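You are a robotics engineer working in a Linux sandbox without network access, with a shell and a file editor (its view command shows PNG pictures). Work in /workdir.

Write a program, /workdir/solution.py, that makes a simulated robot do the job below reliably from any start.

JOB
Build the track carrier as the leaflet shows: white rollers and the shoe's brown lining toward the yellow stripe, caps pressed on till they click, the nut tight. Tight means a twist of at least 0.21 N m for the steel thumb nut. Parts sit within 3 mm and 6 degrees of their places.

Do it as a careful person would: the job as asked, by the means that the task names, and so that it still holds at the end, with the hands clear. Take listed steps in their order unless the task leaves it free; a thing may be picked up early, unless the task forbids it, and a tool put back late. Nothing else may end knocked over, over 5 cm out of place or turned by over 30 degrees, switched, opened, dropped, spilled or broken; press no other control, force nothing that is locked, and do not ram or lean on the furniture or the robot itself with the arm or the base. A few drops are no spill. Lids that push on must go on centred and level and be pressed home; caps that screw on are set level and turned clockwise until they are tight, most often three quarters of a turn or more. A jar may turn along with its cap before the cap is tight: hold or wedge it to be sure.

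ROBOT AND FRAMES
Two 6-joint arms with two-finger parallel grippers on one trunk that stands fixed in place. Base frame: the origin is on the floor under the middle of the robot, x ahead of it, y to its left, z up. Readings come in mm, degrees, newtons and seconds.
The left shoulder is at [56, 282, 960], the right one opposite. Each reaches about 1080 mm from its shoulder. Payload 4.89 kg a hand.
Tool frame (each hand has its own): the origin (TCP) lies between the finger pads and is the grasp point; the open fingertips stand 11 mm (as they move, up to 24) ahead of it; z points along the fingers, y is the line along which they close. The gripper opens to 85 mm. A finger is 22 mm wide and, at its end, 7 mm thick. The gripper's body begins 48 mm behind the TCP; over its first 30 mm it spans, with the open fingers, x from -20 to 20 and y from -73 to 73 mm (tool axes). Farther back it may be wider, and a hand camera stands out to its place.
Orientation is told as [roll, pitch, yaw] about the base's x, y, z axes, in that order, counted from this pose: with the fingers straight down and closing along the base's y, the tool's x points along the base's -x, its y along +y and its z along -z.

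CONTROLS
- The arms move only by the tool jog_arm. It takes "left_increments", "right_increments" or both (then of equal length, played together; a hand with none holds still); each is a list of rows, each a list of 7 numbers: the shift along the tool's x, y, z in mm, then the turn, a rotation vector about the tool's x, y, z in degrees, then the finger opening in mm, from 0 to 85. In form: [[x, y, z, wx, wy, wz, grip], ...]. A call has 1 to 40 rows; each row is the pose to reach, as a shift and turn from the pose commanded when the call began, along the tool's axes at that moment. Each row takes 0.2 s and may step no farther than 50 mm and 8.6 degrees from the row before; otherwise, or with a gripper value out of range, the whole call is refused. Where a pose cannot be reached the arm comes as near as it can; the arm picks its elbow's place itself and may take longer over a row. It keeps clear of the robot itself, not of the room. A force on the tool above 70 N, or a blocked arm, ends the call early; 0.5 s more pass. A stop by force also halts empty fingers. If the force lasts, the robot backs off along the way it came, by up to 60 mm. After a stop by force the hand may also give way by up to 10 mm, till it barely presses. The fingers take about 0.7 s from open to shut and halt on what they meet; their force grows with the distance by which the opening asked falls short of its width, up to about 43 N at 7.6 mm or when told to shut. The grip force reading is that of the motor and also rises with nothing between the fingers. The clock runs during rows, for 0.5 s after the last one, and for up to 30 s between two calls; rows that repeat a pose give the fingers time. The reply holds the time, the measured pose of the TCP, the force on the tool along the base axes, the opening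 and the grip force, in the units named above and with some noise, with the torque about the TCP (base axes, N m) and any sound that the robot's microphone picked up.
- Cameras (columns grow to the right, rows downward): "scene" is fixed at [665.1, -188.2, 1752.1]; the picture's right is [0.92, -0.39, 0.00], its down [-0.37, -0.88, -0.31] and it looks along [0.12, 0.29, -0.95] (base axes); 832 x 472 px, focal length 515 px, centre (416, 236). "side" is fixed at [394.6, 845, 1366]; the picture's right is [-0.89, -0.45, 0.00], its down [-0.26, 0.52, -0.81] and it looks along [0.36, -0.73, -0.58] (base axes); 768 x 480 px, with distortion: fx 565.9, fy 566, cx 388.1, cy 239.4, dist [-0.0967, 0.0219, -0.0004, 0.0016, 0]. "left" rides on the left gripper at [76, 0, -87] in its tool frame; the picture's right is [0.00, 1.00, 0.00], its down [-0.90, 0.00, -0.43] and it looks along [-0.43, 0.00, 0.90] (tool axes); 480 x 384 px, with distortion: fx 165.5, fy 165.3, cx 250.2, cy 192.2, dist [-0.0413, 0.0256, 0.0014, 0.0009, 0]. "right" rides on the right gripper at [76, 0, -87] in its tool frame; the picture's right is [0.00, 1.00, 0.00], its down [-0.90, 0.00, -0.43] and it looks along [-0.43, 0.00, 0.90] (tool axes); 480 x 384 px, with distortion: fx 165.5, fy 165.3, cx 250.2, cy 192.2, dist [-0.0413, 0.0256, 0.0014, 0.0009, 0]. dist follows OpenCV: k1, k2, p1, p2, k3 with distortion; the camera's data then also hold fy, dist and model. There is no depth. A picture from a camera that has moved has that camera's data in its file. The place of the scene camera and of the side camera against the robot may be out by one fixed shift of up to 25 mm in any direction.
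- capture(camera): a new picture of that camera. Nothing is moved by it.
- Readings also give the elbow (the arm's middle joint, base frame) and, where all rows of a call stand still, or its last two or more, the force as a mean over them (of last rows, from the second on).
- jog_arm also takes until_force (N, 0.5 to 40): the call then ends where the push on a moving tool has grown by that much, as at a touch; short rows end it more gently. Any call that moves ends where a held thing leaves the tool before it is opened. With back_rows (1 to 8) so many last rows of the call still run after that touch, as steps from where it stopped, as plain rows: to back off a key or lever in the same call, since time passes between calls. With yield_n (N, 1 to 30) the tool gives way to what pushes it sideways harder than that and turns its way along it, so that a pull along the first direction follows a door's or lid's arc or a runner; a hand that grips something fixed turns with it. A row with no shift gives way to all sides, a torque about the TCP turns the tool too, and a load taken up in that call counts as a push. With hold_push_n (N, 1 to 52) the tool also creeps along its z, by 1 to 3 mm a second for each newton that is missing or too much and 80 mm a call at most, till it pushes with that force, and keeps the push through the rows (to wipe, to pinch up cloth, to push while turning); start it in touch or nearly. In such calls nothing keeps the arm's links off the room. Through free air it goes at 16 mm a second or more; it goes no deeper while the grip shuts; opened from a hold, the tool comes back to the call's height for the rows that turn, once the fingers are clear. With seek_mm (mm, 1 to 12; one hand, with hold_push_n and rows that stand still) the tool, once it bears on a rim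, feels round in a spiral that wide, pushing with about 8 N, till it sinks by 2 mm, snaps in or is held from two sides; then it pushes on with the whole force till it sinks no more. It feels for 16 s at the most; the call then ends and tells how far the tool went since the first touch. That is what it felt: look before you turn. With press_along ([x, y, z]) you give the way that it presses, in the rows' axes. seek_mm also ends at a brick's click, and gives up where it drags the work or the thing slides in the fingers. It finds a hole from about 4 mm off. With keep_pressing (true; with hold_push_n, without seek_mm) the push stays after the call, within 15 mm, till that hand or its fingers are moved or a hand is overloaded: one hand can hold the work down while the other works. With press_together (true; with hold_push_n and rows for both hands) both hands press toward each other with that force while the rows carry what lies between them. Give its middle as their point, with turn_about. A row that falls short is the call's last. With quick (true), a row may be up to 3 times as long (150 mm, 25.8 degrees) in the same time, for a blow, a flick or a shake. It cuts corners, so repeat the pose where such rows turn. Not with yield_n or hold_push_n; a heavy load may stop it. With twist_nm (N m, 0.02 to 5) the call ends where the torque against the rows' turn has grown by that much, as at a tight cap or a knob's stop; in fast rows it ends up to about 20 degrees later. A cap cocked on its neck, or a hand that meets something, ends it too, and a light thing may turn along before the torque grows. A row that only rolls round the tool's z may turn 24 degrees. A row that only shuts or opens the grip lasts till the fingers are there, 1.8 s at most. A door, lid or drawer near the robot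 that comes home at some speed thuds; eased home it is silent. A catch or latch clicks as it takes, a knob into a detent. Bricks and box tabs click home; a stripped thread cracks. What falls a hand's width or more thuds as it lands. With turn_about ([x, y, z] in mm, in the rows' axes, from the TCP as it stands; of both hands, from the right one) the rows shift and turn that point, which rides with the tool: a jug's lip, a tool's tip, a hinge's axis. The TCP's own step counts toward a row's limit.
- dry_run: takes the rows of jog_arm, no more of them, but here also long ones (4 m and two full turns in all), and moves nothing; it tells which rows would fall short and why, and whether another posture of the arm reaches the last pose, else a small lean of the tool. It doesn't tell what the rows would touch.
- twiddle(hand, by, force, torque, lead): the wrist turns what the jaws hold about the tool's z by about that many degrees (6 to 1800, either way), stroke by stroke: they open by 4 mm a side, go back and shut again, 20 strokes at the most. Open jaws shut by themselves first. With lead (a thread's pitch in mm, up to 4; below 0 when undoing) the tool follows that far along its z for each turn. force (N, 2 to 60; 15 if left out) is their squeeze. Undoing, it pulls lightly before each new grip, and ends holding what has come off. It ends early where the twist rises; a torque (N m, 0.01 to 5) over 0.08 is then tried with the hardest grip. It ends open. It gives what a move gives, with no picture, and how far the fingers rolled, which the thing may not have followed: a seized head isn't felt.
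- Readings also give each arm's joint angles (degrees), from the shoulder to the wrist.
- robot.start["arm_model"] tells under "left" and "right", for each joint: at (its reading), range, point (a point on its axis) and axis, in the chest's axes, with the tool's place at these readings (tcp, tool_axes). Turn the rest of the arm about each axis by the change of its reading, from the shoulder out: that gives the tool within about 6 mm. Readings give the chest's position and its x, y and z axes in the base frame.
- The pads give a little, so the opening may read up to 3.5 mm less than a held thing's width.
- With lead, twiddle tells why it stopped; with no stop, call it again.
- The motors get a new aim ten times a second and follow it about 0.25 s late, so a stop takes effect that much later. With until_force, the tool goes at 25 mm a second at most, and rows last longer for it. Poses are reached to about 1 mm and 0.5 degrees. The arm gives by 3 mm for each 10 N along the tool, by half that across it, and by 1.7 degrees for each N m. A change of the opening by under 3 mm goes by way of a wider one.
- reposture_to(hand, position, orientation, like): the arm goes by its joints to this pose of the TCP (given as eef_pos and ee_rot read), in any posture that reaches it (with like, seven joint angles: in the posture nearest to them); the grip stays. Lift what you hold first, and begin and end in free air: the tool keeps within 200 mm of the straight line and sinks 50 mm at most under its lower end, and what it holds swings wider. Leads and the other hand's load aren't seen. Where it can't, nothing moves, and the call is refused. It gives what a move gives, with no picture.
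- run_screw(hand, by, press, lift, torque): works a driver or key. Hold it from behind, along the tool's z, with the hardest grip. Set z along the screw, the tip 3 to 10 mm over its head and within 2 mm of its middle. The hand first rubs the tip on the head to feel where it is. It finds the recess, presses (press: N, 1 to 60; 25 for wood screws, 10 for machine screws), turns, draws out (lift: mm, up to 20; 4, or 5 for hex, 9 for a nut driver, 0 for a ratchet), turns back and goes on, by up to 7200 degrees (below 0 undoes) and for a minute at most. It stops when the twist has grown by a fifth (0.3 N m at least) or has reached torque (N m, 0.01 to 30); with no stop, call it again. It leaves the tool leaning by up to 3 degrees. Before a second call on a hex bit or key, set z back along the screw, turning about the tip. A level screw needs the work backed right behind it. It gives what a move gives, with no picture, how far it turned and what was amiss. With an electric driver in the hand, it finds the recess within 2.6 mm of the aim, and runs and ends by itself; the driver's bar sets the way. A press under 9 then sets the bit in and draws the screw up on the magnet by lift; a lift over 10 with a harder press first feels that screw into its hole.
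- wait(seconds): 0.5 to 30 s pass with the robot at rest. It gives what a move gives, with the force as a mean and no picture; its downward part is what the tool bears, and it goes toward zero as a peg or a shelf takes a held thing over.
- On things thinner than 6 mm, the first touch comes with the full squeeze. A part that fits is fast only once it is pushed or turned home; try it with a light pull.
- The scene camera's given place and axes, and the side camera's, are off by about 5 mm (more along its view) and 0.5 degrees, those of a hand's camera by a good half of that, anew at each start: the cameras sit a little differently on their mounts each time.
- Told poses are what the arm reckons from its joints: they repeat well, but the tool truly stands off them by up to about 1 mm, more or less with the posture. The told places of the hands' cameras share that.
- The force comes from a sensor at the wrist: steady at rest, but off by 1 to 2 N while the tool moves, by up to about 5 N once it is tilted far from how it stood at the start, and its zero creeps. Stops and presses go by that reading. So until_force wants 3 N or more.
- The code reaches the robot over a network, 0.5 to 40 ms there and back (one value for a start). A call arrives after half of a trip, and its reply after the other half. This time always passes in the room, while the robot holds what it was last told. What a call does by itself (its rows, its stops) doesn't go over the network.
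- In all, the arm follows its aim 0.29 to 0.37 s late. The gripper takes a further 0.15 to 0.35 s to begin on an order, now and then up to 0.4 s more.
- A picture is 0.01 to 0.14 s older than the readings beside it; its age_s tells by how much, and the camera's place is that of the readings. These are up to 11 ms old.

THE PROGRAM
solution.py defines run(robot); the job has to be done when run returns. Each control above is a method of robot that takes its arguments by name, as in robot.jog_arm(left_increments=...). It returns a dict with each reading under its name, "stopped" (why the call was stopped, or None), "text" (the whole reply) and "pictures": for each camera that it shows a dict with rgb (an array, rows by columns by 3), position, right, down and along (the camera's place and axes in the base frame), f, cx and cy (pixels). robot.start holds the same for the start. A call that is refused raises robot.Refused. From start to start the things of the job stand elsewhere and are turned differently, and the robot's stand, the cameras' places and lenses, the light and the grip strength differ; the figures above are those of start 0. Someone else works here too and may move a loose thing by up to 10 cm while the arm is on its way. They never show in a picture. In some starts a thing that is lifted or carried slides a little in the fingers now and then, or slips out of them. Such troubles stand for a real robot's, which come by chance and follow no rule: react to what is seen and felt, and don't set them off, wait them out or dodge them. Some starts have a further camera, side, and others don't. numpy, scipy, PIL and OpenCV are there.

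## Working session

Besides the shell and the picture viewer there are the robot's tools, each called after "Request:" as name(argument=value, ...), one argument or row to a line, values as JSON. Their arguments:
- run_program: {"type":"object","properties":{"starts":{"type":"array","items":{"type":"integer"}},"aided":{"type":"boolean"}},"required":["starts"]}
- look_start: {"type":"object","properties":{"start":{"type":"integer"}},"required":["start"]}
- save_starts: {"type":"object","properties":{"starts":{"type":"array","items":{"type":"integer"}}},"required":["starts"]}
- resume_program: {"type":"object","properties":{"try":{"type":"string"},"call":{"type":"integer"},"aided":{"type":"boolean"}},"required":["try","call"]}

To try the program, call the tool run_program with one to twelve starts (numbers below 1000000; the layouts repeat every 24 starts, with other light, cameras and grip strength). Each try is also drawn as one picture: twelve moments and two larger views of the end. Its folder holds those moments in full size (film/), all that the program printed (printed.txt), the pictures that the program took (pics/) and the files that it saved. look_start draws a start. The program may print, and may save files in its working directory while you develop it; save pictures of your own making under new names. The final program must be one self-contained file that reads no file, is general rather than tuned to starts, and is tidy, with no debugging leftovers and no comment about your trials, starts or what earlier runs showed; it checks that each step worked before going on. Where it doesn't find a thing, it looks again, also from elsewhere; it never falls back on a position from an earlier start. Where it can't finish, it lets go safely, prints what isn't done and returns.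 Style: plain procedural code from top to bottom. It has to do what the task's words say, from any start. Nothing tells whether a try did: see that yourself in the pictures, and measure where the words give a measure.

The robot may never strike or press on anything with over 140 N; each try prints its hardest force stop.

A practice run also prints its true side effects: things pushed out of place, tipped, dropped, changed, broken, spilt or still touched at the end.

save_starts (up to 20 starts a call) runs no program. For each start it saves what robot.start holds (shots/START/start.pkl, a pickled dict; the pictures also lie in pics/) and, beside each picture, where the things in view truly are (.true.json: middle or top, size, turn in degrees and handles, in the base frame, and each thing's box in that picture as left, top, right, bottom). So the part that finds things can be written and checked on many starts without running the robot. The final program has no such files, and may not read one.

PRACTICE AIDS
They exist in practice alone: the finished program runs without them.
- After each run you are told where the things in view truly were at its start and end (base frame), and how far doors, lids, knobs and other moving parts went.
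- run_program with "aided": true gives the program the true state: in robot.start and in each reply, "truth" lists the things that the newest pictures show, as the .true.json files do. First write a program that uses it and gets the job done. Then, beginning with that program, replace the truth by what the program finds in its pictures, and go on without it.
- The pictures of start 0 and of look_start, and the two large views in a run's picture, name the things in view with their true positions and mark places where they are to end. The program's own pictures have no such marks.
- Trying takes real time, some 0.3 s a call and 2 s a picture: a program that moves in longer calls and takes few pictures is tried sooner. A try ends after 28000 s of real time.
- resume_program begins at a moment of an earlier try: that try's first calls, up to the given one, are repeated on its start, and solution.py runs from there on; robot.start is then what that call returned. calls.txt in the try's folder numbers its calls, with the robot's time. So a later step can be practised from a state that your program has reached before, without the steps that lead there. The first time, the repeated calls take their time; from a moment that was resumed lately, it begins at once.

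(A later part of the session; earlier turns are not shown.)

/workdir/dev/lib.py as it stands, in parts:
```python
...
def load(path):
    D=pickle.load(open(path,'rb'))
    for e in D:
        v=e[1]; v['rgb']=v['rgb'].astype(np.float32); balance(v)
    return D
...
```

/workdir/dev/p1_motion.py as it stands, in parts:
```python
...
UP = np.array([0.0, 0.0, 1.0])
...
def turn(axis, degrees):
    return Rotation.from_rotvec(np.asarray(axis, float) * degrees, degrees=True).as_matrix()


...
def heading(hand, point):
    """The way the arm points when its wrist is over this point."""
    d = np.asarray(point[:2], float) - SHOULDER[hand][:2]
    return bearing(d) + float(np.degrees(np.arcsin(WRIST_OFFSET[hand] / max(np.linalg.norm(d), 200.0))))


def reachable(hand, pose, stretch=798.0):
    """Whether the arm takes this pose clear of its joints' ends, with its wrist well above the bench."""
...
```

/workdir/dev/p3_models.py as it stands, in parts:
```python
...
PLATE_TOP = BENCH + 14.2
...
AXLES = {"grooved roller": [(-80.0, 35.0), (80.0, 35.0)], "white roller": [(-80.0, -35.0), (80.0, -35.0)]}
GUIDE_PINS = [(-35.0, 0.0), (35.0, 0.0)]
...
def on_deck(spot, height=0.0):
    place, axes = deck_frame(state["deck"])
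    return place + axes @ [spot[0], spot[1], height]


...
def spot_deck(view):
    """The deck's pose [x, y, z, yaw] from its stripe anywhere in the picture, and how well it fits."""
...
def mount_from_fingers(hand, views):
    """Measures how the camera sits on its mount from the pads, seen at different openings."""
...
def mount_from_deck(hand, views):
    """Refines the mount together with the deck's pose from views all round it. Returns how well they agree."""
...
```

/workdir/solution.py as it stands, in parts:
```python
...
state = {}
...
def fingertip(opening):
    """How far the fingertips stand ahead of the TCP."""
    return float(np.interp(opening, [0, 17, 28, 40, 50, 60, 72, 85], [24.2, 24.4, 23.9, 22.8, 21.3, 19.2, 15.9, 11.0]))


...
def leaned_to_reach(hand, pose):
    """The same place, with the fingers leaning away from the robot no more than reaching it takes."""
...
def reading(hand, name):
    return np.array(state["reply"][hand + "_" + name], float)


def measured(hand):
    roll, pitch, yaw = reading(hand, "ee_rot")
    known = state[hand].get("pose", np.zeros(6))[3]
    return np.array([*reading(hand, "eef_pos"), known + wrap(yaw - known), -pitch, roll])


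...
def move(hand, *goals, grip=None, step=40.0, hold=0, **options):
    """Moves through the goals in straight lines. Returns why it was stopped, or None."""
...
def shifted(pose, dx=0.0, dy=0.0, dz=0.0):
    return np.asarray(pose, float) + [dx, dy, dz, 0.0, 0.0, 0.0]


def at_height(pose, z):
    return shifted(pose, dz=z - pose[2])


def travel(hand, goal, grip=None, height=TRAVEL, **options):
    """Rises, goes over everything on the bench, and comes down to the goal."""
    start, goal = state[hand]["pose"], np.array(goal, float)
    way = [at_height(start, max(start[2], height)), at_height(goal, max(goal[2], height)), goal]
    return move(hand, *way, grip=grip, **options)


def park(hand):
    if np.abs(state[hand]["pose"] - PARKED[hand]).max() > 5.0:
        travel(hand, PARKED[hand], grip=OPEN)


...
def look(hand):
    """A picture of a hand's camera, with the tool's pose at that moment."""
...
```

```bash
cd /workdir; cat dev/p2_vision.py; cat dev/p3_models.py
```

```text
# ---------------------------------------------------------------- pictures

BENCH_COLOUR = np.array([115.0, 135.0, 160.0])
# Each channel mixes red, green and blue; beside it stands the step that a clear edge makes in it.
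CHANNELS = {"light": ((0.33, 0.34, 0.33), 30.0), "blue": ((0.0, 0.0, 1.0), 35.0), "warm": ((1.0, 0.0, -1.0), 14.0),
            "red": ((1.0, -1.5, 0.5), 45.0), "green": ((-0.7, 1.0, -0.3), 22.0), "yellow": ((0.5, 0.5, -1.0), 45.0)}


def look(hand):
    """A picture of a hand's camera, with the tool's pose at that moment."""
    picture = act("capture", camera=hand)["pictures"][hand]
    told = Rotation.from_matrix(np.array([picture["right"], picture["down"], picture["along"]]).T).as_matrix()
    axes = told @ CAMERA_AXES.T
    view = {"hand": hand, "rgb": picture["rgb"].astype(np.float32), "axes": axes,
            "tcp": np.asarray(picture["position"], float) - axes @ CAMERA_PLACE,
            "pose": measured(hand), "opening": float(reading(hand, "opening")),
            "focal": np.array([picture["f"], picture.get("fy", picture["f"])]),
            "centre": np.array([picture["cx"], picture["cy"]]), "dist": np.array(picture.get("dist", np.zeros(5)), float)}
    balance(view)
    return view


def balance(view):
    """Scales the colours so that the bench, the bluest of the large surfaces, looks the same in every picture."""
    rows, columns = np.mgrid[4:view["rgb"].shape[0]:6, 4:view["rgb"].shape[1]:6]
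    spots = on_plane(view, np.stack([columns.ravel(), rows.ravel()], -1), BENCH)
    colours = view["rgb"][rows.ravel(), columns.ravel()]
    colours = colours[(spots[:, 0] > 570) & (spots[:, 0] < 1100) & (np.abs(spots[:, 1]) < 600) & in_sight(view, spots)]
    colours = colours[colours.sum(1) > 120]
    if len(colours) > 50:
        blueness = (colours[:, 2] - colours[:, 0]) / colours.sum(1)
        bench = colours[blueness > np.percentile(blueness, 92) - 0.05]
        view["rgb"] = (view["rgb"] * BENCH_COLOUR / np.median(bench, axis=0)).astype(np.float32)


def camera(view, mount=None):
    """The camera's place and axes, put right by the measured error of its mount."""
    mount = state[view["hand"]]["mount"] if mount is None else mount
    axes = view["axes"] @ CAMERA_AXES @ turn(mount[3:], 1.0)
    return view["tcp"] + view["axes"] @ (CAMERA_PLACE + mount[:3]), axes


def project(view, points, mount=None):
    place, axes = camera(view, mount)
    q = (points - place) @ axes
    depth = np.maximum(q[..., 2], 1.0)
    x, y = np.clip(q[..., 0] / depth, -3, 3), np.clip(q[..., 1] / depth, -3, 3)
    k1, k2, p1, p2, k3 = view["dist"]
    r = x * x + y * y
    gain = 1.0 + r * (k1 + r * (k2 + r * k3))
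    bent = [x * gain + 2 * p1 * x * y + p2 * (r + 2 * x * x), y * gain + p1 * (r + 2 * y * y) + 2 * p2 * x * y]
    return np.stack(bent, -1) * view["focal"] + view["centre"]


def on_plane(view, pixels, z):
    """Where the pixels' rays meet the level plane at height z."""
    place, axes = camera(view)
    flat = ((np.asarray(pixels, float) - view["centre"]) / view["focal"]).reshape(-1, 1, 2)
    flat = cv2.undistortPoints(flat, np.eye(3), view["dist"]).reshape(-1, 2)
    rays = np.column_stack([flat, np.ones(len(flat))]) @ axes.T
    return place + rays * ((z - place[2]) / np.minimum(rays[:, 2], -1e-3))[:, None]


def in_sight(view, points):
    """Which points lie in the picture and are not hidden by the hand's own fingers and body."""
    pixels = project(view, points)
    size = np.array(view["rgb"].shape[1::-1])
    seen = np.all((pixels > 4) & (pixels < size - 5), axis=-1)
    eye = CAMERA_PLACE + state[view["hand"]]["mount"][:3]
    rays = (points - view["tcp"]) @ view["axes"] - eye
    tip = fingertip(view["opening"])
    for x in (12.0, -12.0):
        share = (x - eye[0]) / np.minimum(rays[..., 0], -1e-6)
        side = np.abs(eye[1] + share * rays[..., 1]) - view["opening"] / 2
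        back = tip - (eye[2] + share * rays[..., 2])
        finger = (back > -2.0) & (side > -1.5) & (side < 16.0 + np.maximum(0.3 * back, 1.6 * (back - 18.0)))
        seen &= ~((share < 1.0) & (finger | (back > tip + 22.0)))
    return seen


def sample(image, pixels):
    flat = pixels.reshape(-1, pixels.shape[-2], 2).astype(np.float32)
    values = cv2.remap(image, flat, None, cv2.INTER_LINEAR, borderMode=cv2.BORDER_REPLICATE)
    return values.reshape(pixels.shape[:-1] + image.shape[2:])


def channel(view, name):
    """A colour channel, scaled so that a clear edge is a step of one. A leading minus turns it over."""
    if name not in view:
        if name == "any":
            view[name] = np.dstack([channel(view, "light"), channel(view, "warm")])
        elif name[0] == "-":
            view[name] = -channel(view, name[1:])
        else:
            mix, step = CHANNELS[name]
            view[name] = cv2.GaussianBlur(view["rgb"] @ np.array(mix, np.float32) / step, (0, 0), 0.55)[..., None]
    return view[name]


def step_across(view, name, pixels, normals, width):
    """How far the channel falls from just inside these pixels to just outside; for "any", how far it changes."""
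    image = channel(view, name)
    fall = sample(image, pixels - width * normals) - sample(image, pixels + width * normals)
    return np.linalg.norm(fall, axis=-1) if name == "any" else fall[..., 0]


# ---------------------------------------------------------------- fitting outlines to edges
# An outline is (channel, points, tangents) in a thing's own frame. Seen from the camera it runs
# anticlockwise round the side on which the channel is higher.

def polyline(name, corners, spacing, margin=2.0):
    points, tangents = [], []
    for a, b in zip(np.array(corners[:-1], float), np.array(corners[1:], float)):
        length = np.linalg.norm(b - a)
        steps = np.linspace(margin, length - margin, max(2, int(length / spacing)))
        points.append(a + steps[:, None] * unit(b - a))
        tangents.append(np.tile(unit(b - a), (len(steps), 1)))
    return name, np.vstack(points), np.vstack(tangents)


def circle(name, radius, z, count, facing=1.0, x=0.0):
    angles = np.linspace(0, 2 * np.pi, count, endpoint=False)
    cos, sin = np.cos(angles), np.sin(angles)
    return (name, np.column_stack([x + radius * cos, radius * sin, np.full(count, z)]),
            facing * np.column_stack([-sin, cos, np.zeros(count)]))


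def silhouette(name, corners, eye, spacing):
    """The outline of the convex body with these corners, as seen from the eye."""
    sight = unit(corners.mean(0) - eye)
    right = unit(np.cross(sight, [0.31, 0.57, 0.76]))
    rays = corners - eye
    flat = np.column_stack([rays @ right, rays @ np.cross(right, sight)]) / (rays @ sight)[:, None]
    loop = corners[cv2.convexHull((flat * 1000).astype(np.float32), clockwise=False, returnPoints=False)[:, 0]]
    sides = np.roll(loop, -1, axis=0) - loop
    ends = np.cumsum(np.linalg.norm(np.cross(sides, sight), axis=1) + 1e-6)
    marks = (np.arange(int(ends[-1] / spacing)) + 0.5) * ends[-1] / int(ends[-1] / spacing)
    side = np.searchsorted(ends, marks)
    share = 1.0 - (ends[side] - marks) / np.diff(ends, prepend=0.0)[side]
    return name, loop[side] + share[:, None] * sides[side], unit(sides[side])


def image_outline(view, points, tangents, mount=None):
    """The pixels of points on an outline, and the normals there that point out of it."""
    pixels = project(view, points, mount)
    along = unit(project(view, points + 0.3 * tangents, mount) - pixels)
    return pixels, np.stack([-along[..., 1], along[..., 0]], -1)


def nearest_edges(view, name, pixels, normals, reach):
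    """The best edge along each normal: where it lies, and how clear it is, from 0 to 1."""
    offsets = np.arange(-reach - 0.25, reach + 0.3, 0.25)
    line = pixels[:, None] + offsets[:, None] * normals[:, None]
    beside = np.stack([normals[:, 1], -normals[:, 0]], -1)[:, None] * 0.7
    steps = sum(step_across(view, name, line + k * beside, normals[:, None], 0.8) for k in (-1, 0, 1)) / 3
    steps = ndimage.gaussian_filter1d(steps, 1.5, axis=1, mode="nearest")
    before, peak, after = steps[:, :-2], steps[:, 1:-1], steps[:, 2:]
    merit = np.where((peak >= before) & (peak >= after), np.sqrt(np.maximum(peak, 0)), 0.0)
    merit *= 1.0 - 0.35 * (offsets[1:-1] / reach) ** 2
    best = (np.arange(len(pixels)), merit.argmax(1))
    bend = np.minimum(before[best] - 2 * peak[best] + after[best], -1e-6)
    offset = offsets[1:-1][best[1]] + 0.25 * np.clip(0.5 * (before[best] - after[best]) / bend, -1, 1)
    return pixels + offset[:, None] * normals, np.tanh(np.maximum(peak[best], 0) * 1.3) * (merit[best] > 0)


def fit_outlines(sights, start, spread, reaches, mount_of=lambda values: None):
    """Fits values so that outlines fall on edges; returns the values and how well they then do, from 0 to 1.

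    Each sight is (view, outlines for an eye in the thing's frame, the thing's place and axes for the values).
    The spread says how far each value is expected to be from its start.
    """
    start, spread = np.array(start, float), np.array(spread, float)
    values, match = start, 0.0
    for reach in reaches:
        found = []
        for view, outlines, frame in sights:
            place, axes = frame(values)
            parts = []
            for name, points, tangents in outlines((camera(view, mount_of(values))[0] - place) @ axes):
                seen = np.ones(len(points), bool) if outlines is view.get("own") else in_sight(view, points @ axes.T + place)
                if seen.any():
                    pixels, normals = image_outline(view, points[seen] @ axes.T + place, tangents[seen] @ axes.T, mount_of(values))
                    parts.append((points[seen], normals, *nearest_edges(view, name, pixels, normals, reach)))
            if parts:
                found.append((view, frame, *map(np.concatenate, zip(*parts))))
        if sum(len(entry[2]) for entry in found) < 12:
            return values, 0.0
        clear = np.concatenate([entry[-1] for entry in found])

        def misses(trial):
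            rows = []
            for view, frame, points, normals, edges, _ in found:
                place, axes = frame(trial)
                rows.append(np.sum((project(view, points @ axes.T + place, mount_of(trial)) - edges) * normals, axis=1))
            return np.concatenate(rows)

        values = least_squares(lambda trial: np.r_[misses(trial) * clear ** 2, 0.5 * (trial - start) / spread], values,
                               loss="cauchy", f_scale=0.2 + 0.1 * reach, x_scale=np.minimum(spread, 1.0), max_nfev=12).x
        match = float(np.mean(clear * np.exp(-(misses(values) / 0.8) ** 2)))
    return values, match


# ---------------------------------------------------------------- the deck
# Its frame lies in the middle of the plate's top, with x along the plate and the stripe toward -y.

PLATE_TOP = BENCH + 14.2
PLATE = np.array([107.5, 55.0])
AXLES = {"grooved roller": [(-80.0, 35.0), (80.0, 35.0)], "white roller": [(-80.0, -35.0), (80.0, -35.0)]}
GUIDE_PINS = [(-35.0, 0.0), (35.0, 0.0)]
STUD = (0.0, 0.0)
AXLE_HEIGHT, GUIDE_HEIGHT, STUD_HEIGHT = 27.0, 36.0, 51.0


def deck_frame(deck):
    return np.array(deck[:3]), turn(UP, deck[3])


def on_deck(spot, height=0.0):
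    place, axes = deck_frame(state["deck"])
    return place + axes @ [spot[0], spot[1], height]


def deck_outlines(eye):
    """The stripe, and those edges of the plate that show against what lies beyond."""
    outlines = [polyline("yellow", [(-55, -53, 0), (55, -53, 0), (55, -41, 0), (-55, -41, 0), (-55, -53, 0)], 1.6)]
    corners = [np.array([x * 107.2, y * 54.4, -0.7]) for x, y in ((-1, -1), (1, -1), (1, 1), (-1, 1), (-1, -1))]
    for a, b in zip(corners, corners[1:]):
        if (eye - a) @ np.cross(unit(b - a), UP) < -4.0:
            outlines.append(polyline("warm", [a, b], 5.0, 5.0))
    return outlines


def outline_scores(view, outlines, place, axes, places):
    """For each of some places near the given one, the summed clearness of the outlines there; and their count."""
    total, count = np.zeros(len(places)), 0
    shifts = (project(view, places) - project(view, place))[:, None]
    for name, points, tangents in outlines((camera(view)[0] - place) @ axes):
        points, tangents = points @ axes.T + place, tangents @ axes.T
        seen = in_sight(view, points)
        if seen.any():
            pixels, normals = image_outline(view, points[seen], tangents[seen])
            total += np.tanh(np.maximum(step_across(view, name, pixels + shifts, normals, 1.3), -0.3)).sum(1)
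            count += int(seen.sum())
    return total, count


def spot_deck(view):
    """The deck's pose [x, y, z, yaw] from its stripe anywhere in the picture, and how well it fits."""
    rgb = view["rgb"]
    yellow = (np.minimum(rgb[..., 0], rgb[..., 1]) - rgb[..., 2]) / (rgb.sum(2) + 1.0) > 0.19
    labels, count = ndimage.label(yellow)
    best, best_match = None, 0.0
    for label in 1 + np.flatnonzero(ndimage.sum(yellow, labels, range(1, count + 1)) > 60):
        spots = on_plane(view, np.argwhere(labels == label)[:, ::-1], PLATE_TOP)[:, :2]
        middle = spots.mean(0)
        along, across = np.linalg.svd(spots - middle, full_matrices=False)[2]
        if not (50 < np.ptp(spots @ along) < 130 and np.ptp(spots @ across) < 22 and 540 < middle[0] < 1080):
            continue
        for yaw in (bearing(along), bearing(-along)):
            axes = turn(UP, yaw)
            place = np.array([*middle, PLATE_TOP]) + 47.0 * axes[:, 1]
            places = place + np.arange(-30, 31, 1.5)[:, None] * axes[:, 0]
            place = places[outline_scores(view, deck_outlines, place, axes, places)[0].argmax()]
            deck, match = fit_outlines([(view, deck_outlines, deck_frame)], [*place, yaw], [5, 5, 0.01, 3], (5, 3, 1.5))
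            if match > best_match:
                best, best_match = deck, match
    return best, best_match


# ---------------------------------------------------------------- the hands' cameras

def finger_sight(view, ahead=lambda values: 0.0):
    """The far edges of the two pads, whose place in the tool's frame is known."""
    tip, y = fingertip(view["opening"]) - 1.2, view["opening"] / 2 + 0.08
    pads = [[(10, y, tip), (-11, y, tip), (-11, y, tip - 34)], [(-11, -y, tip - 34), (-11, -y, tip), (10, -y, tip)]]
    view["own"] = lambda eye: [polyline("-light", pad, 1.3) for pad in pads]
    return view, view["own"], lambda values: (view["tcp"] + ahead(values) * view["axes"][:, 2], view["axes"])


def mount_from_fingers(hand, views):
    """Measures how the camera sits on its mount from the pads, seen at different openings."""
    sights = [finger_sight(view) for view in views]
    fits = [fit_outlines(sights, [x, y, 0, 0, 0, 0], [8, 8, 8, 0.02, 0.02, 0.02], (6, 3, 1.5), lambda values: values)
            for x in (-6, 0, 6) for y in (-4, 0, 4)]
    state[hand]["mount"], match = max(fits, key=lambda fit: fit[1])
    return match


def mount_from_deck(hand, views):
    """Refines the mount together with the deck's pose from views all round it. Returns how well they agree."""
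    sights = [(view, deck_outlines, lambda values: deck_frame(values[6:10])) for view in views]
    sights += [finger_sight(view, lambda values: values[10]) for view in views]
    values, match = fit_outlines(sights, [*state[hand]["mount"], *state["deck"], 0.0],
                                 [3, 3, 3, 0.5, 0.5, 0.5, 5, 5, 0.01, 2, 2], (4, 2, 1.5), lambda values: values[:6])
    if match > 0.5:
        state[hand]["mount"], state["deck"] = values[:6], values[6:10]
    state['dbg']=values
    return match


# ---------------------------------------------------------------- the parts
# A part's frame lies in its middle, with z toward its top; the shoe's x runs along it, with the lining toward -y.

PARTS = {
    "grooved roller": {"radius": 20.0, "height": 16.0, "body": None, "rings": [("any", 19.7), ("red", 12.0), ("-red", 7.0)]},
    "white roller": {"radius": 16.0, "height": 16.0, "body": "light", "rings": [("-blue", 9.0), ("-light", 5.2)]},
    "cap": {"radius": 8.5, "height": 14.0, "body": "red", "rings": []},
    "spring": {"radius": 8.0, "height": 24.0, "body": "green", "rings": []},
    "nut": {"radius": 14.0, "height": 14.0, "body": None, "rings": [("any", 13.8), ("-light", 4.0)]},
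    "shoe": {"radius": 16.0, "height": 14.0},
}
SUPPORTS = (BENCH, BENCH + 8.0, PLATE_TOP)


def part_outlines(kind):
    """A function that gives the part's outlines for an eye in its frame."""
    model = PARTS[kind]
    top = model["height"] / 2

    def round_part(eye):
        outlines = []
        if model["body"]:
            rims = np.vstack([circle(None, model["radius"], z, 32)[1] for z in (-top, top)])
            outlines.append(silhouette(model["body"], rims, eye, 1.5 + model["radius"] / 16))
        if abs(eye[2]) - top > 0.2 * np.linalg.norm(eye):
            facing = np.sign(eye[2])
            outlines += [circle(name, radius, facing * top, int(12 + 1.5 * radius), facing) for name, radius in model["rings"]]
        return outlines

    return round_part
```

```bash
cd /workdir; cat dev/lib.py dev/mont.py dev/t5.py dev/collect.py; cat dev/t4.py; ls runs | head -50
```

```text
import pickle,glob,sys,time,os
from mont import mont
for f in sorted(glob.glob('/workdir/dev/p[0-9]_*.py')): exec(compile(open(f).read(),f,'exec'))
np.set_printoptions(precision=2,suppress=True,linewidth=170)
state.update(left={'mount':np.zeros(6)},right={'mount':np.zeros(6)})
def load(path):
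    D=pickle.load(open(path,'rb'))
    for e in D:
        v=e[1]; v['rgb']=v['rgb'].astype(np.float32); balance(v)
    return D
def bgr(v): return np.clip(v['rgb'][...,::-1],0,255).astype(np.uint8)
def draw(v,outl,place,axes,half=32,scale=5,centre=None,mount=None):
    c=project(v,np.array(place if centre is None else centre,float),mount).astype(int)
    hx,hy=(half,half) if np.isscalar(half) else half
    im=cv2.getRectSubPix(bgr(v),(2*hx+1,2*hy+1),(float(c[0]),float(c[1])))
    im=cv2.resize(im,None,fx=scale,fy=scale,interpolation=cv2.INTER_CUBIC)
    for name,P,T in outl((camera(v,mount)[0]-place)@axes):
        W=P@axes.T+place
        for u,s in zip(project(v,W,mount),in_sight(v,W)):
            q=(u-c+[hx,hy]+.5)*scale
            cv2.circle(im,(int(q[0]),int(q[1])),1,(0,255,255) if s else (255,0,255),-1)
    return im
import sys,cv2,numpy as np
def mont(ims,cols,scale=1,out='/workdir/v/a.png',labels=None):
    o=[]
    for i,x in enumerate(ims):
        x=cv2.resize(x,None,fx=scale,fy=scale,interpolation=cv2.INTER_CUBIC) if scale!=1 else x.copy()
        if labels: cv2.putText(x,str(labels[i]),(3,14),0,0.5,(0,255,255),1)
        o.append(x)
    H=max(x.shape[0] for x in o);W=max(x.shape[1] for x in o)
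    o=[np.pad(x,((0,H-x.shape[0]),(0,W-x.shape[1]),(0,0))) for x in o]
    while len(o)%cols:o.append(o[0]*0)
    cv2.imwrite(out,np.vstack([np.hstack(o[i:i+cols]) for i in range(0,len(o),cols)]))
exec(open('lib.py').read())
M=pickle.load(open('mounts.pkl','rb'))
KN={'grooved steel roller':'grooved roller','white roller':'white roller','red axle cap':'cap','green spring':'spring','steel thumb nut':'nut','belt shoe':'shoe'}
def groups(s,run='006'):
    D=load(f'../runs/{run}_start{s}/views.pkl')
    for h in M[s]: state[h]['mount']=M[s][h]
    G={}
    for t,v,tr in D:
        if t[0]=='part':
            m=[x for x in tr if x['name']==t[1] and x['centre']==t[2]]
            if m: G.setdefault((t[1],tuple(t[2])),[m[0]]).append(v)
    return [(KN[k[0]],g[0],g[1:]) for k,g in G.items() if len(g)==4]
if __name__=='__main__':
  R={};o={}
  for s in M:
    for kind,tr,V in groups(s):
        if kind=='shoe':
            A=turn(UP,tr['yaw'])
            box=np.array(list(itertools.product((-52,52),(-16,16),(-7,7))),float)
            if s in (25,30): o['shoe',s]=[draw(v,lambda e:[(0,box,0)],np.array(tr['centre']),A,half=(75,60),scale=4) for v in V]
            continue
        if tr['tilt']>0: continue
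        f=part_outlines(kind); fr=lambda x:(x[:3],np.eye(3))
        x,m=fit_outlines([(v,f,fr) for v in V],tr['centre'],[5,5,5],(4,2,1.5))
        row=[*(x-tr['centre']),m]
        offs={}
        for v in V:
            for i,(n,P,T) in enumerate(f(camera(v)[0]-x)):
                px,nr=image_outline(v,P+x,T); e,cl=nearest_edges(v,n,px,nr,2.5); d=((e-px)*nr).sum(1)*np.linalg.norm(camera(v)[0]-x)/165
                offs.setdefault(i,[]).append([np.median(d[cl>.2]) if (cl>.2).any() else np.nan,cl.mean()])
        R.setdefault(kind,[]).append(row+list(np.ravel([np.nanmean(offs[i],0) for i in offs])))
  for k in R: print(k,len(R[k]),'\n',np.nanmean(R[k],0),'\n',np.nanstd(R[k],0),'\n',np.nanmin(R[k],0))
  mont(sum(o.values(),[]),3)

import pickle
def run(robot):
    state.update(robot=robot,reply=robot.start,left={'grip':85.},right={'grip':85.})
    for h in ('left','right'): state[h]['pose']=measured(h)
    D=[]; T={}
    def upd(r):
        t=r.get('truth',[]); t=t['things'] if isinstance(t,dict) else t
        return t
    def snap(h,tag):
        v=look(h); v['rgb']=v['rgb'].astype(np.uint8); D.append((tag,v,state['truth']))
    oa=globals()['act']
    def act2(name,**k):
        r=oa(name,**k)
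        if name=='capture': state['truth']=upd(r)
        return r
    globals()['act']=act2
    things=upd(robot.start)
    def views(h,t):
        c=np.array(t['centre'])
        yaw=heading(h,c); A=turn(UP,yaw)
        for i,(dx,dy) in enumerate(((35,45),(35,-45),(-15,0))):
            p=leaned_to_reach(h,[*(c+A@[dx,dy,0])[:2],835,yaw,0,0])
            (travel if i==0 else move)(h,p,grip=85)
            snap(h,('part',t['name'],t['centre'],i))
    park('left')
    for x,y,g in ((720,-280,85),(900,-280,85),(880,-40,85),(720,-40,85),(720,-420,30),(720,-420,85)):
        move('right',leaned_to_reach('right',[x,y,930,0,0,0]),grip=g,hold=3 if y==-420 else 0); snap('right',('survey',) if y!=-420 else ('finger',))
    for t in things:
        if t['name'] not in ('carrier deck','kit board','leaflet') and t['centre'][1]<-40: views('right',t)
    park('right')
    for x,y in ((720,460),(900,460),(900,200),(720,200)):
        move('left',leaned_to_reach('left',[x,y,930,0,0,0])); snap('left',('survey',))
    c=np.array([t for t in things if t['name']=='carrier deck'][0]['centre']); yaw=heading('left',c)
    for dy,lean,g in ((-130,0,85),(-60,0,30),(0,25,30),(60,0,85),(130,0,85)):
        p=leaned_to_reach('left',[c[0],c[1],845,yaw+dy,lean,0]); move('left',p,grip=g,hold=1); snap('left',('deck',))
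    for t in things:
        if t['name'] not in ('carrier deck','kit board','leaflet') and t['centre'][1]>=-40: views('left',t)
    pickle.dump(D,open('views.pkl','wb'))
exec(open('lib.py').read())
M={}
for s in (25,27,28,30,39,43,46,47):
    D=load(f'../runs/006_start{s}/views.pkl'); t0=time.time()
    for h in ('left','right'): state[h]['mount']=np.zeros(6)
    m=mount_from_fingers('right',[v for t,v,_ in D if t[0]=='finger']); 
    V=[v for t,v,_ in D if t[0]=='deck']
    m2=mount_from_fingers('left',[V[0],V[1]]); a=state['left']['mount'].copy()
    dk,m3=spot_deck(V[2]); state['deck']=dk
    m4=mount_from_deck('left',V)
    b=state['left']['mount']
    v=V[2]; X=v['tcp']+v['axes']@[0,0,20]
    tr=[x for x in [t for tg,vv,t in D if vv is v][0] if x['name']=='carrier deck'][0]
    print(s,'R',state['right']['mount'][:3],f'{m:.2f} L',a[:3],f'{m2:.2f}',b,f'{m3:.2f} {m4:.2f}','dpx',project(v,X,a)-project(v,X,b),state['deck']-[*tr['centre'][:2],754.2,tr['yaw']],state['dbg'][10].round(2))
    M[s]={h:state[h]['mount'].copy() for h in ('left','right')}
pickle.dump(M,open('mounts.pkl','wb'))
003_start0
004_start0
004_start13
004_start6
004_start9
005_start13
006_start25
006_start27
006_start28
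006_start30
006_start39
006_start43
006_start46
006_start47
```

View /workdir/start0/pics/000_scene.png

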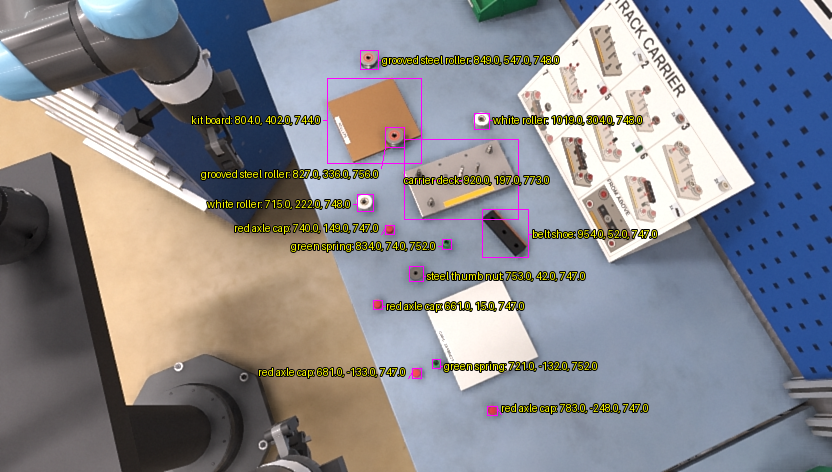

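```bash
cd /workdir; cat shots/0/pics/000_scene.true.json | head -c 3500; echo; ls shots/0/pics; nproc; free -g
```

```text
{"time_s": 0.0, "things": [{"name": "carrier deck", "centre": [920.0, 197.0, 773.0], "size": [215.0, 110.0, 65.0], "yaw": -2.0, "tilt": 0, "foot_top_z": [740.0, 805.0], "box": [404, 139, 518, 219]}, {"name": "grooved steel roller", "centre": [827.0, 336.0, 756.0], "size": [40.0, 40.0, 16.0], "yaw": 136.0, "tilt": 0, "foot_top_z": [748.0, 764.0], "box": [385, 127, 404, 147]}, {"name": "grooved steel roller", "centre": [849.0, 547.0, 748.0], "size": [40.0, 40.0, 16.0], "yaw": 12.0, "tilt": 0, "foot_top_z": [740.0, 756.0], "box": [360, 50, 378, 69]}, {"name": "white roller", "centre": [715.0, 222.0, 748.0], "size": [32.0, 32.0, 16.0], "yaw": -30.0, "tilt": 0, "foot_top_z": [740.0, 756.0], "box": [357, 194, 373, 211]}, {"name": "white roller", "centre": [1019.0, 304.0, 748.0], "size": [32.0, 32.0, 16.0], "yaw": 96.0, "tilt": 0, "foot_top_z": [740.0, 756.0], "box": [474, 113, 489, 129]}, {"name": "green spring", "centre": [834.0, 74.0, 752.0], "size": [16.0, 16.0, 24.0], "yaw": 25.0, "tilt": 0, "foot_top_z": [740.0, 764.0], "box": [442, 239, 451, 249]}, {"name": "green spring", "centre": [721.0, -132.0, 752.0], "size": [16.0, 16.0, 24.0], "yaw": 70.0, "tilt": 0, "foot_top_z": [740.0, 764.0], "box": [432, 359, 440, 368]}, {"name": "belt shoe", "centre": [954.0, 52.0, 747.0], "size": [104.0, 32.0, 14.0], "yaw": 106.0, "tilt": 0, "foot_top_z": [740.0, 754.0], "box": [482, 209, 528, 257]}, {"name": "red axle cap", "centre": [661.0, 15.0, 747.0], "size": [17.0, 17.0, 14.0], "yaw": -152.0, "tilt": 0, "foot_top_z": [740.0, 754.0], "box": [373, 300, 382, 309]}, {"name": "red axle cap", "centre": [681.0, -133.0, 747.0], "size": [17.0, 17.0, 14.0], "yaw": 89.0, "tilt":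 0, "foot_top_z": [740.0, 754.0], "box": [412, 368, 421, 378]}, {"name": "red axle cap", "centre": [740.0, 149.0, 747.0], "size": [17.0, 17.0, 14.0], "yaw": 9.0, "tilt": 0, "foot_top_z": [740.0, 754.0], "box": [385, 225, 394, 234]}, {"name": "red axle cap", "centre": [783.0, -248.0, 747.0], "size": [17.0, 17.0, 14.0], "yaw": 142.0, "tilt": 0, "foot_top_z": [740.0, 754.0], "box": [487, 406, 497, 415]}, {"name": "steel thumb nut", "centre": [753.0, 42.0, 747.0], "size": [28.0, 28.0, 14.0], "yaw": -35.0, "tilt": 0, "foot_top_z": [740.0, 754.0], "box": [409, 266, 423, 281]}, {"name": "kit board", "centre": [804.0, 402.0, 744.0], "size": [160.0, 160.0, 8.0], "yaw": -89.0, "tilt": 0, "foot_top_z": [740.0, 748.0], "box": [327, 78, 421, 163]}]}
000_left.json
000_left.png
000_left.true.json
000_right.json
000_right.png
000_right.true.json
000_scene.json
000_scene.png
000_scene.true.json
000_side.json
000_side.png
000_side.true.json
2
               total        used        free      shared  buff/cache   available
Mem:               3           0           3           0           0           3
Swap:              0           0           0
```

```bash
cd /workdir/dev; cat > lay.py <<'EOF'
exec(open('lib.py').read())
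import json
SH={'carrier deck':'D','grooved steel roller':'G','white roller':'W','green spring':'S','belt shoe':'H','red axle cap':'C','steel thumb nut':'N','kit board':'B','leaflet':'L'}
def things(s):
    T={}
    for f in glob.glob(f'/workdir/shots/{s}/pics/*.true.json'):
        for t in json.load(open(f))['things']: T[(t['name'],tuple(t['centre']))]=t
    return list(T.values())
if __name__=='__main__':
  for s in range(24):
    o=[]
    for t in sorted(things(s),key=lambda t:t['name']):
        k=SH.get(t['name'],t['name'])
        c=np.array(t['centre'])
        if k in 'BL': continue
        if k=='D':
            A=turn(UP,t['yaw']); bad=sum(not reachable('left',[*(c+A@[x,y,0])[:2],800,heading('left',c),0,0]) for x in(-80,80) for y in (-35,35))
            o.append(f"D({c[0]:.0f},{c[1]:.0f},{t['yaw']:.0f}) far{bad}")
        else:
            l=reachable('left',[*c[:2],770,heading('left',c),0,0]); r=reachable('right',[*c[:2],770,heading('right',c),0,0])
            if not l: o.append(f"{k}({c[0]:.0f},{c[1]:.0f}){'R' if r else '!'}")
    print(s,' '.join(o))
EOF
python3 lay.py
```

```text
0 H(954,52)! D(920,197,-2) far2 C(783,-248)R W(1019,304)!
1 D(885,194,-162) far2 S(850,-58)R C(852,-215)R C(907,-155)R C(745,-195)R N(945,50)!
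2 D(860,18,5) far2 S(772,-157)R S(823,-98)R G(948,188)! C(907,-123)R C(937,-217)R
3 D(902,162,-118) far2 G(965,346)! C(772,-161)R C(932,-218)R C(965,-30)!
4 D(767,99,-83) far0 S(665,-312)R S(891,-37)! C(865,-131)R C(850,-77)R C(907,-118)R N(920,-207)R
5 D(846,109,-94) far1 C(1001,-225)! C(954,-33)! C(951,166)! N(874,-173)R
6 D(794,109,-90) far0 C(911,30)! C(851,-239)R C(801,-276)R N(700,-259)R
7 D(900,162,60) far1 N(970,-105)!
8 D(914,165,18) far2 S(960,17)! C(776,-171)R C(903,-19)! N(858,-216)R
9 D(839,112,99) far1 S(921,-69)! C(914,-28)! N(644,-291)R
10 D(780,133,-90) far0 S(791,-292)R C(978,-148)! N(838,-284)R
11 D(772,126,-97) far0 C(821,-296)R C(905,13)! N(902,-90)R
12 D(832,122,92) far0 S(816,-266)R C(871,-139)R C(830,-116)R
13 D(744,49,91) far0 S(851,-150)R C(900,-214)R C(813,-188)R
14 D(772,158,-98) far0 C(900,11)! C(750,-202)R N(828,-201)R
15 D(793,134,-90) far0 S(898,-157)R C(851,-94)R C(694,-253)R
16 D(847,73,115) far1 S(985,-144)! S(840,-135)R C(940,-182)!
17 D(811,163,94) far0 S(758,-184)R N(916,-115)!
18 D(786,131,-92) far0 S(875,-221)R C(928,22)! C(857,-127)R C(771,-296)R
19 D(888,80,32) far2 S(940,-215)R S(887,-206)R C(996,-212)! C(980,-80)!
20 D(875,146,-120) far1 S(853,-198)R C(738,-214)R
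21 D(910,218,-67) far1 S(774,-183)R G(977,410)! C(897,37)!
22 D(835,156,91) far0 S(929,43)! C(838,-133)R C(889,-216)R
23 D(834,49,-29) far2 S(882,-227)R C(757,-219)R C(1006,-41)! C(866,-106)R
```

```bash
cd /workdir/dev; sed -i "/state\['dbg'\]=values/d" p3_models.py; cat > build.sh <<'EOF'
#!/bin/bash
cd /workdir/dev; cat p[0-9]_*.py "$@" > ../solution.py; python3 -m py_compile ../solution.py && echo built $(wc -l < ../solution.py)
EOF
chmod +x build.sh
cat > xlib.py <<'EOF'

import pickle
np.set_printoptions(precision=2,suppress=True,linewidth=170)
LOG=[]; DATA=[]
KN={'grooved steel roller':'grooved roller','white roller':'white roller','red axle cap':'cap','green spring':'spring','steel thumb nut':'nut','belt shoe':'shoe','carrier deck':'deck'}
def log(*a):
    with open('log.txt','a') as f: print(f"{state['reply']['clock']:6.1f}",*a,file=f)
def tr_of(r):
    t=r.get('truth',[]); return t['things'] if isinstance(t,dict) else t
_act=act
def act(name,**k):
    r=_act(name,**k)
    if name=='capture': state['truth']=tr_of(r)
    return r
def st(h,tag=''):
    r=state['reply']
    log(tag,'pos',reading(h,'eef_pos'),'rot',reading(h,'ee_rot'),'F',reading(h,'ft_force'),'T',reading(h,'wrist_torque'),'op',r[h+'_opening'],'gf',r[h+'_gripper_force'],'stop',r['stopped'],
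        '|',[l for l in r['text'].split('\n') if not l.startswith(('left_','right_','clock','chest'))])
def snap(h,tag):
    v=look(h); w=dict(v); w['rgb']=np.clip(v['rgb'],0,255).astype(np.uint8); w['mount']=state[h]['mount'].copy(); DATA.append((tag,w,state['truth'])); return v
def dump(): pickle.dump(DATA,open('views.pkl','wb'))
def near_truth(p,kind=None):
    c=[t for t in state['truth'] if (kind is None or KN.get(t['name'])==kind)]
    if not c: return None
    t=min(c,key=lambda t:np.linalg.norm(np.array(t['centre'][:2])-p[:2])); return (t['centre'],t['yaw'],t['tilt'],t['foot_top_z'])
def begin(robot):
    state.update(robot=robot,reply=robot.start,left={'grip':85.,'mount':np.zeros(6)},right={'grip':85.,'mount':np.zeros(6)})
    for h in ('left','right'): state[h]['pose']=measured(h)
    state['truth']=tr_of(robot.start)
def calib(c):
    yaw=heading('left',c); V=[]
    for dy,lean,g in ((-130,0,85),(-60,0,30),(0,25,30),(60,0,85),(130,0,85)):
        p=leaned_to_reach('left',[c[0],c[1],845,yaw+dy,lean,0]); travel('left',p,grip=g,hold=1,height=845); V.append(snap('left',('deck',)))
    mount_from_fingers('left',V[:2]); state['deck'],m=spot_deck(V[2]); m2=mount_from_deck('left',V)
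    log('deck',state['deck'],m,m2,state['left']['mount'])
    return V
EOF
cat > x1.py <<'EOF'

def run(robot):
    begin(robot); T=state['truth']; h='left'
    park('right')
    dk=[t for t in T if t['name']=='carrier deck'][0]
    calib(np.array(dk['centre']))
    off=look(h); off=off['tcp']-off['pose'][:3]; log('off',off)
    def parts(kind):
        return sorted([t for t in T if KN.get(t['name'])==kind and reachable(h,[*t['centre'][:2],770,heading(h,t['centre']),0,0])],key=lambda t:t['centre'][0])
    def pick(t,width,yaw,clear=2.5):
        c=np.array(t['centre']); z=t['foot_top_z'][0]+clear+fingertip(width)
        travel(h,[c[0],c[1],z+25,yaw,0,0],grip=width+16); move(h,[c[0],c[1],z,yaw,0,0]); move(h,grip=0); st(h,'gripped '+t['name'])
        snap(h,('grip',t['name']))
        move(h,[c[0],c[1],850,yaw,0,0]); snap(h,('lifted',t['name']))
        return z-t['foot_top_z'][0]
    dyaw=state['deck'][3]
    def yaw_for(p,base):
        w=heading(h,p); return min([base+180*k for k in range(-3,4)],key=lambda y:abs(y-w))
    def lower(p,yaw,below,top,f=6):
        travel(h,[p[0],p[1],PLATE_TOP+top+below+6,yaw,0,0],height=850); st(h,' hover'); snap(h,('hover',))
        s=move(h,[p[0],p[1],PLATE_TOP+below-2,yaw,0,0],step=3,until_force=f); st(h,' down'); log('   bottom above plate',reading(h,'eef_pos')[2]-below-PLATE_TOP)
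    def leave(width,p,kind):
        move(h,grip=width+10); move(h,at_height(state[h]['pose'],830)); snap(h,('left',kind)); log('   truth',near_truth(p,kind),'target',p)
    for kind,w in (('grooved roller',40),('white roller',32)):
        for t,s in zip(parts(kind),AXLES[kind]):
            below=pick(t,w,heading(h,t['centre'])); p=on_deck(s); yaw=yaw_for(p,dyaw)
            lower(p,yaw,below,27)
            if reading(h,'eef_pos')[2]-below-PLATE_TOP>8:
                move(h,hold=3,hold_push_n=8,seek_mm=4); st(h,' seek'); log('   bottom above plate',reading(h,'eef_pos')[2]-below-PLATE_TOP)
            leave(w,p,kind)
    for t,s in zip(parts('cap'),[(80,35),(80,-35),(-80,35),(-80,-35)]):
        below=pick(t,17,heading(h,t['centre']),3.5); p=on_deck(s); yaw=yaw_for(p,dyaw)
        lower(p,yaw,below,27,4)
        for i in range(14):
            move(h,shifted(state[h]['pose'],dz=-1.2),hold=1); st(h,' push'); 
            if reading(h,'ft_force')[2]>40: break
        move(h,shifted(state[h]['pose'],dz=8))
        leave(17,p,'cap')
    for t,s in zip(parts('spring'),GUIDE_PINS):
        below=pick(t,16,heading(h,t['centre']),8); p=on_deck(s); yaw=yaw_for(p,dyaw)
        lower(p,yaw,below,36,4)
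        leave(16,p,'spring')
    dump()
EOF
./build.sh xlib.py x1.py
```

```text
built 564
```

Request:
run_program(
  starts=[7],
  aided=true,
)

```text
start 7: the program ran to its end; ended at 256 s after 196 calls; force stops 0; side effects: none; picture: runs/007_start7/film.png
truly, at the start (base frame, mm): carrier deck middle [900.0, 162.0, 773.0], turned 60.0 degrees; grooved steel roller middle [619.0, 367.0, 748.0], turned -150.0 degrees; grooved steel roller middle [962.0, 476.0, 748.0], turned -159.0 degrees; white roller middle [614.0, 465.0, 748.0], turned -168.0 degrees; white roller middle [801.0, 455.0, 756.0], turned 109.0 degrees; green spring middle [708.0, -155.0, 760.0], turned 54.0 degrees; green spring middle [698.0, 26.0, 752.0], turned -36.0 degrees; belt shoe middle [662.0, 238.0, 747.0], turned -78.0 degrees; red axle cap middle [627.0, -42.0, 747.0], turned -76.0 degrees; red axle cap middle [742.0, 81.0, 747.0], turned 13.0 degrees; red axle cap middle [703.0, 123.0, 747.0], turned -21.0 degrees; red axle cap middle [752.0, 183.0, 747.0], turned 66.0 degrees; steel thumb nut middle [970.0, -105.0, 747.0], turned -18.0 degrees; kit board middle [775.0, 390.0, 744.0], turned -90.0 degrees; kit board middle [763.0, -92.0, 744.0], turned -74.0 degrees
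truly, at the end (base frame, mm): carrier deck middle [894.0, 158.0, 773.0], turned 60.0 degrees; grooved steel roller middle [825.0, 105.0, 765.0], turned -98.0 degrees; grooved steel roller middle [904.0, 244.0, 765.0], turned -105.0 degrees; white roller middle [885.0, 72.0, 765.0], turned -127.0 degrees; white roller middle [952.0, 236.0, 762.0], turned 155.0 degrees; green spring middle [708.0, -155.0, 760.0], turned 54.0 degrees; green spring middle [698.0, 26.0, 752.0], turned -36.0 degrees; belt shoe middle [662.0, 238.0, 747.0], turned -78.0 degrees; red axle cap middle [931.0, 300.0, 749.0], turned -33.0 degrees; red axle cap middle [742.0, 81.0, 747.0], turned 13.0 degrees; red axle cap middle [925.0, 202.0, 761.0], turned 165.0 degrees; red axle cap middle [752.0, 183.0, 747.0], turned 66.0 degrees; steel thumb nut middle [970.0, -105.0, 747.0], turned -18.0 degrees; kit board middle [775.0, 390.0, 744.0], turned -90.0 degrees; leaflet middle [1129.0, 150.0, 873.0], turned -88.0 degrees; blue sensor carton middle [695.0, -740.0, 749.0], turned -6.0 degrees
```

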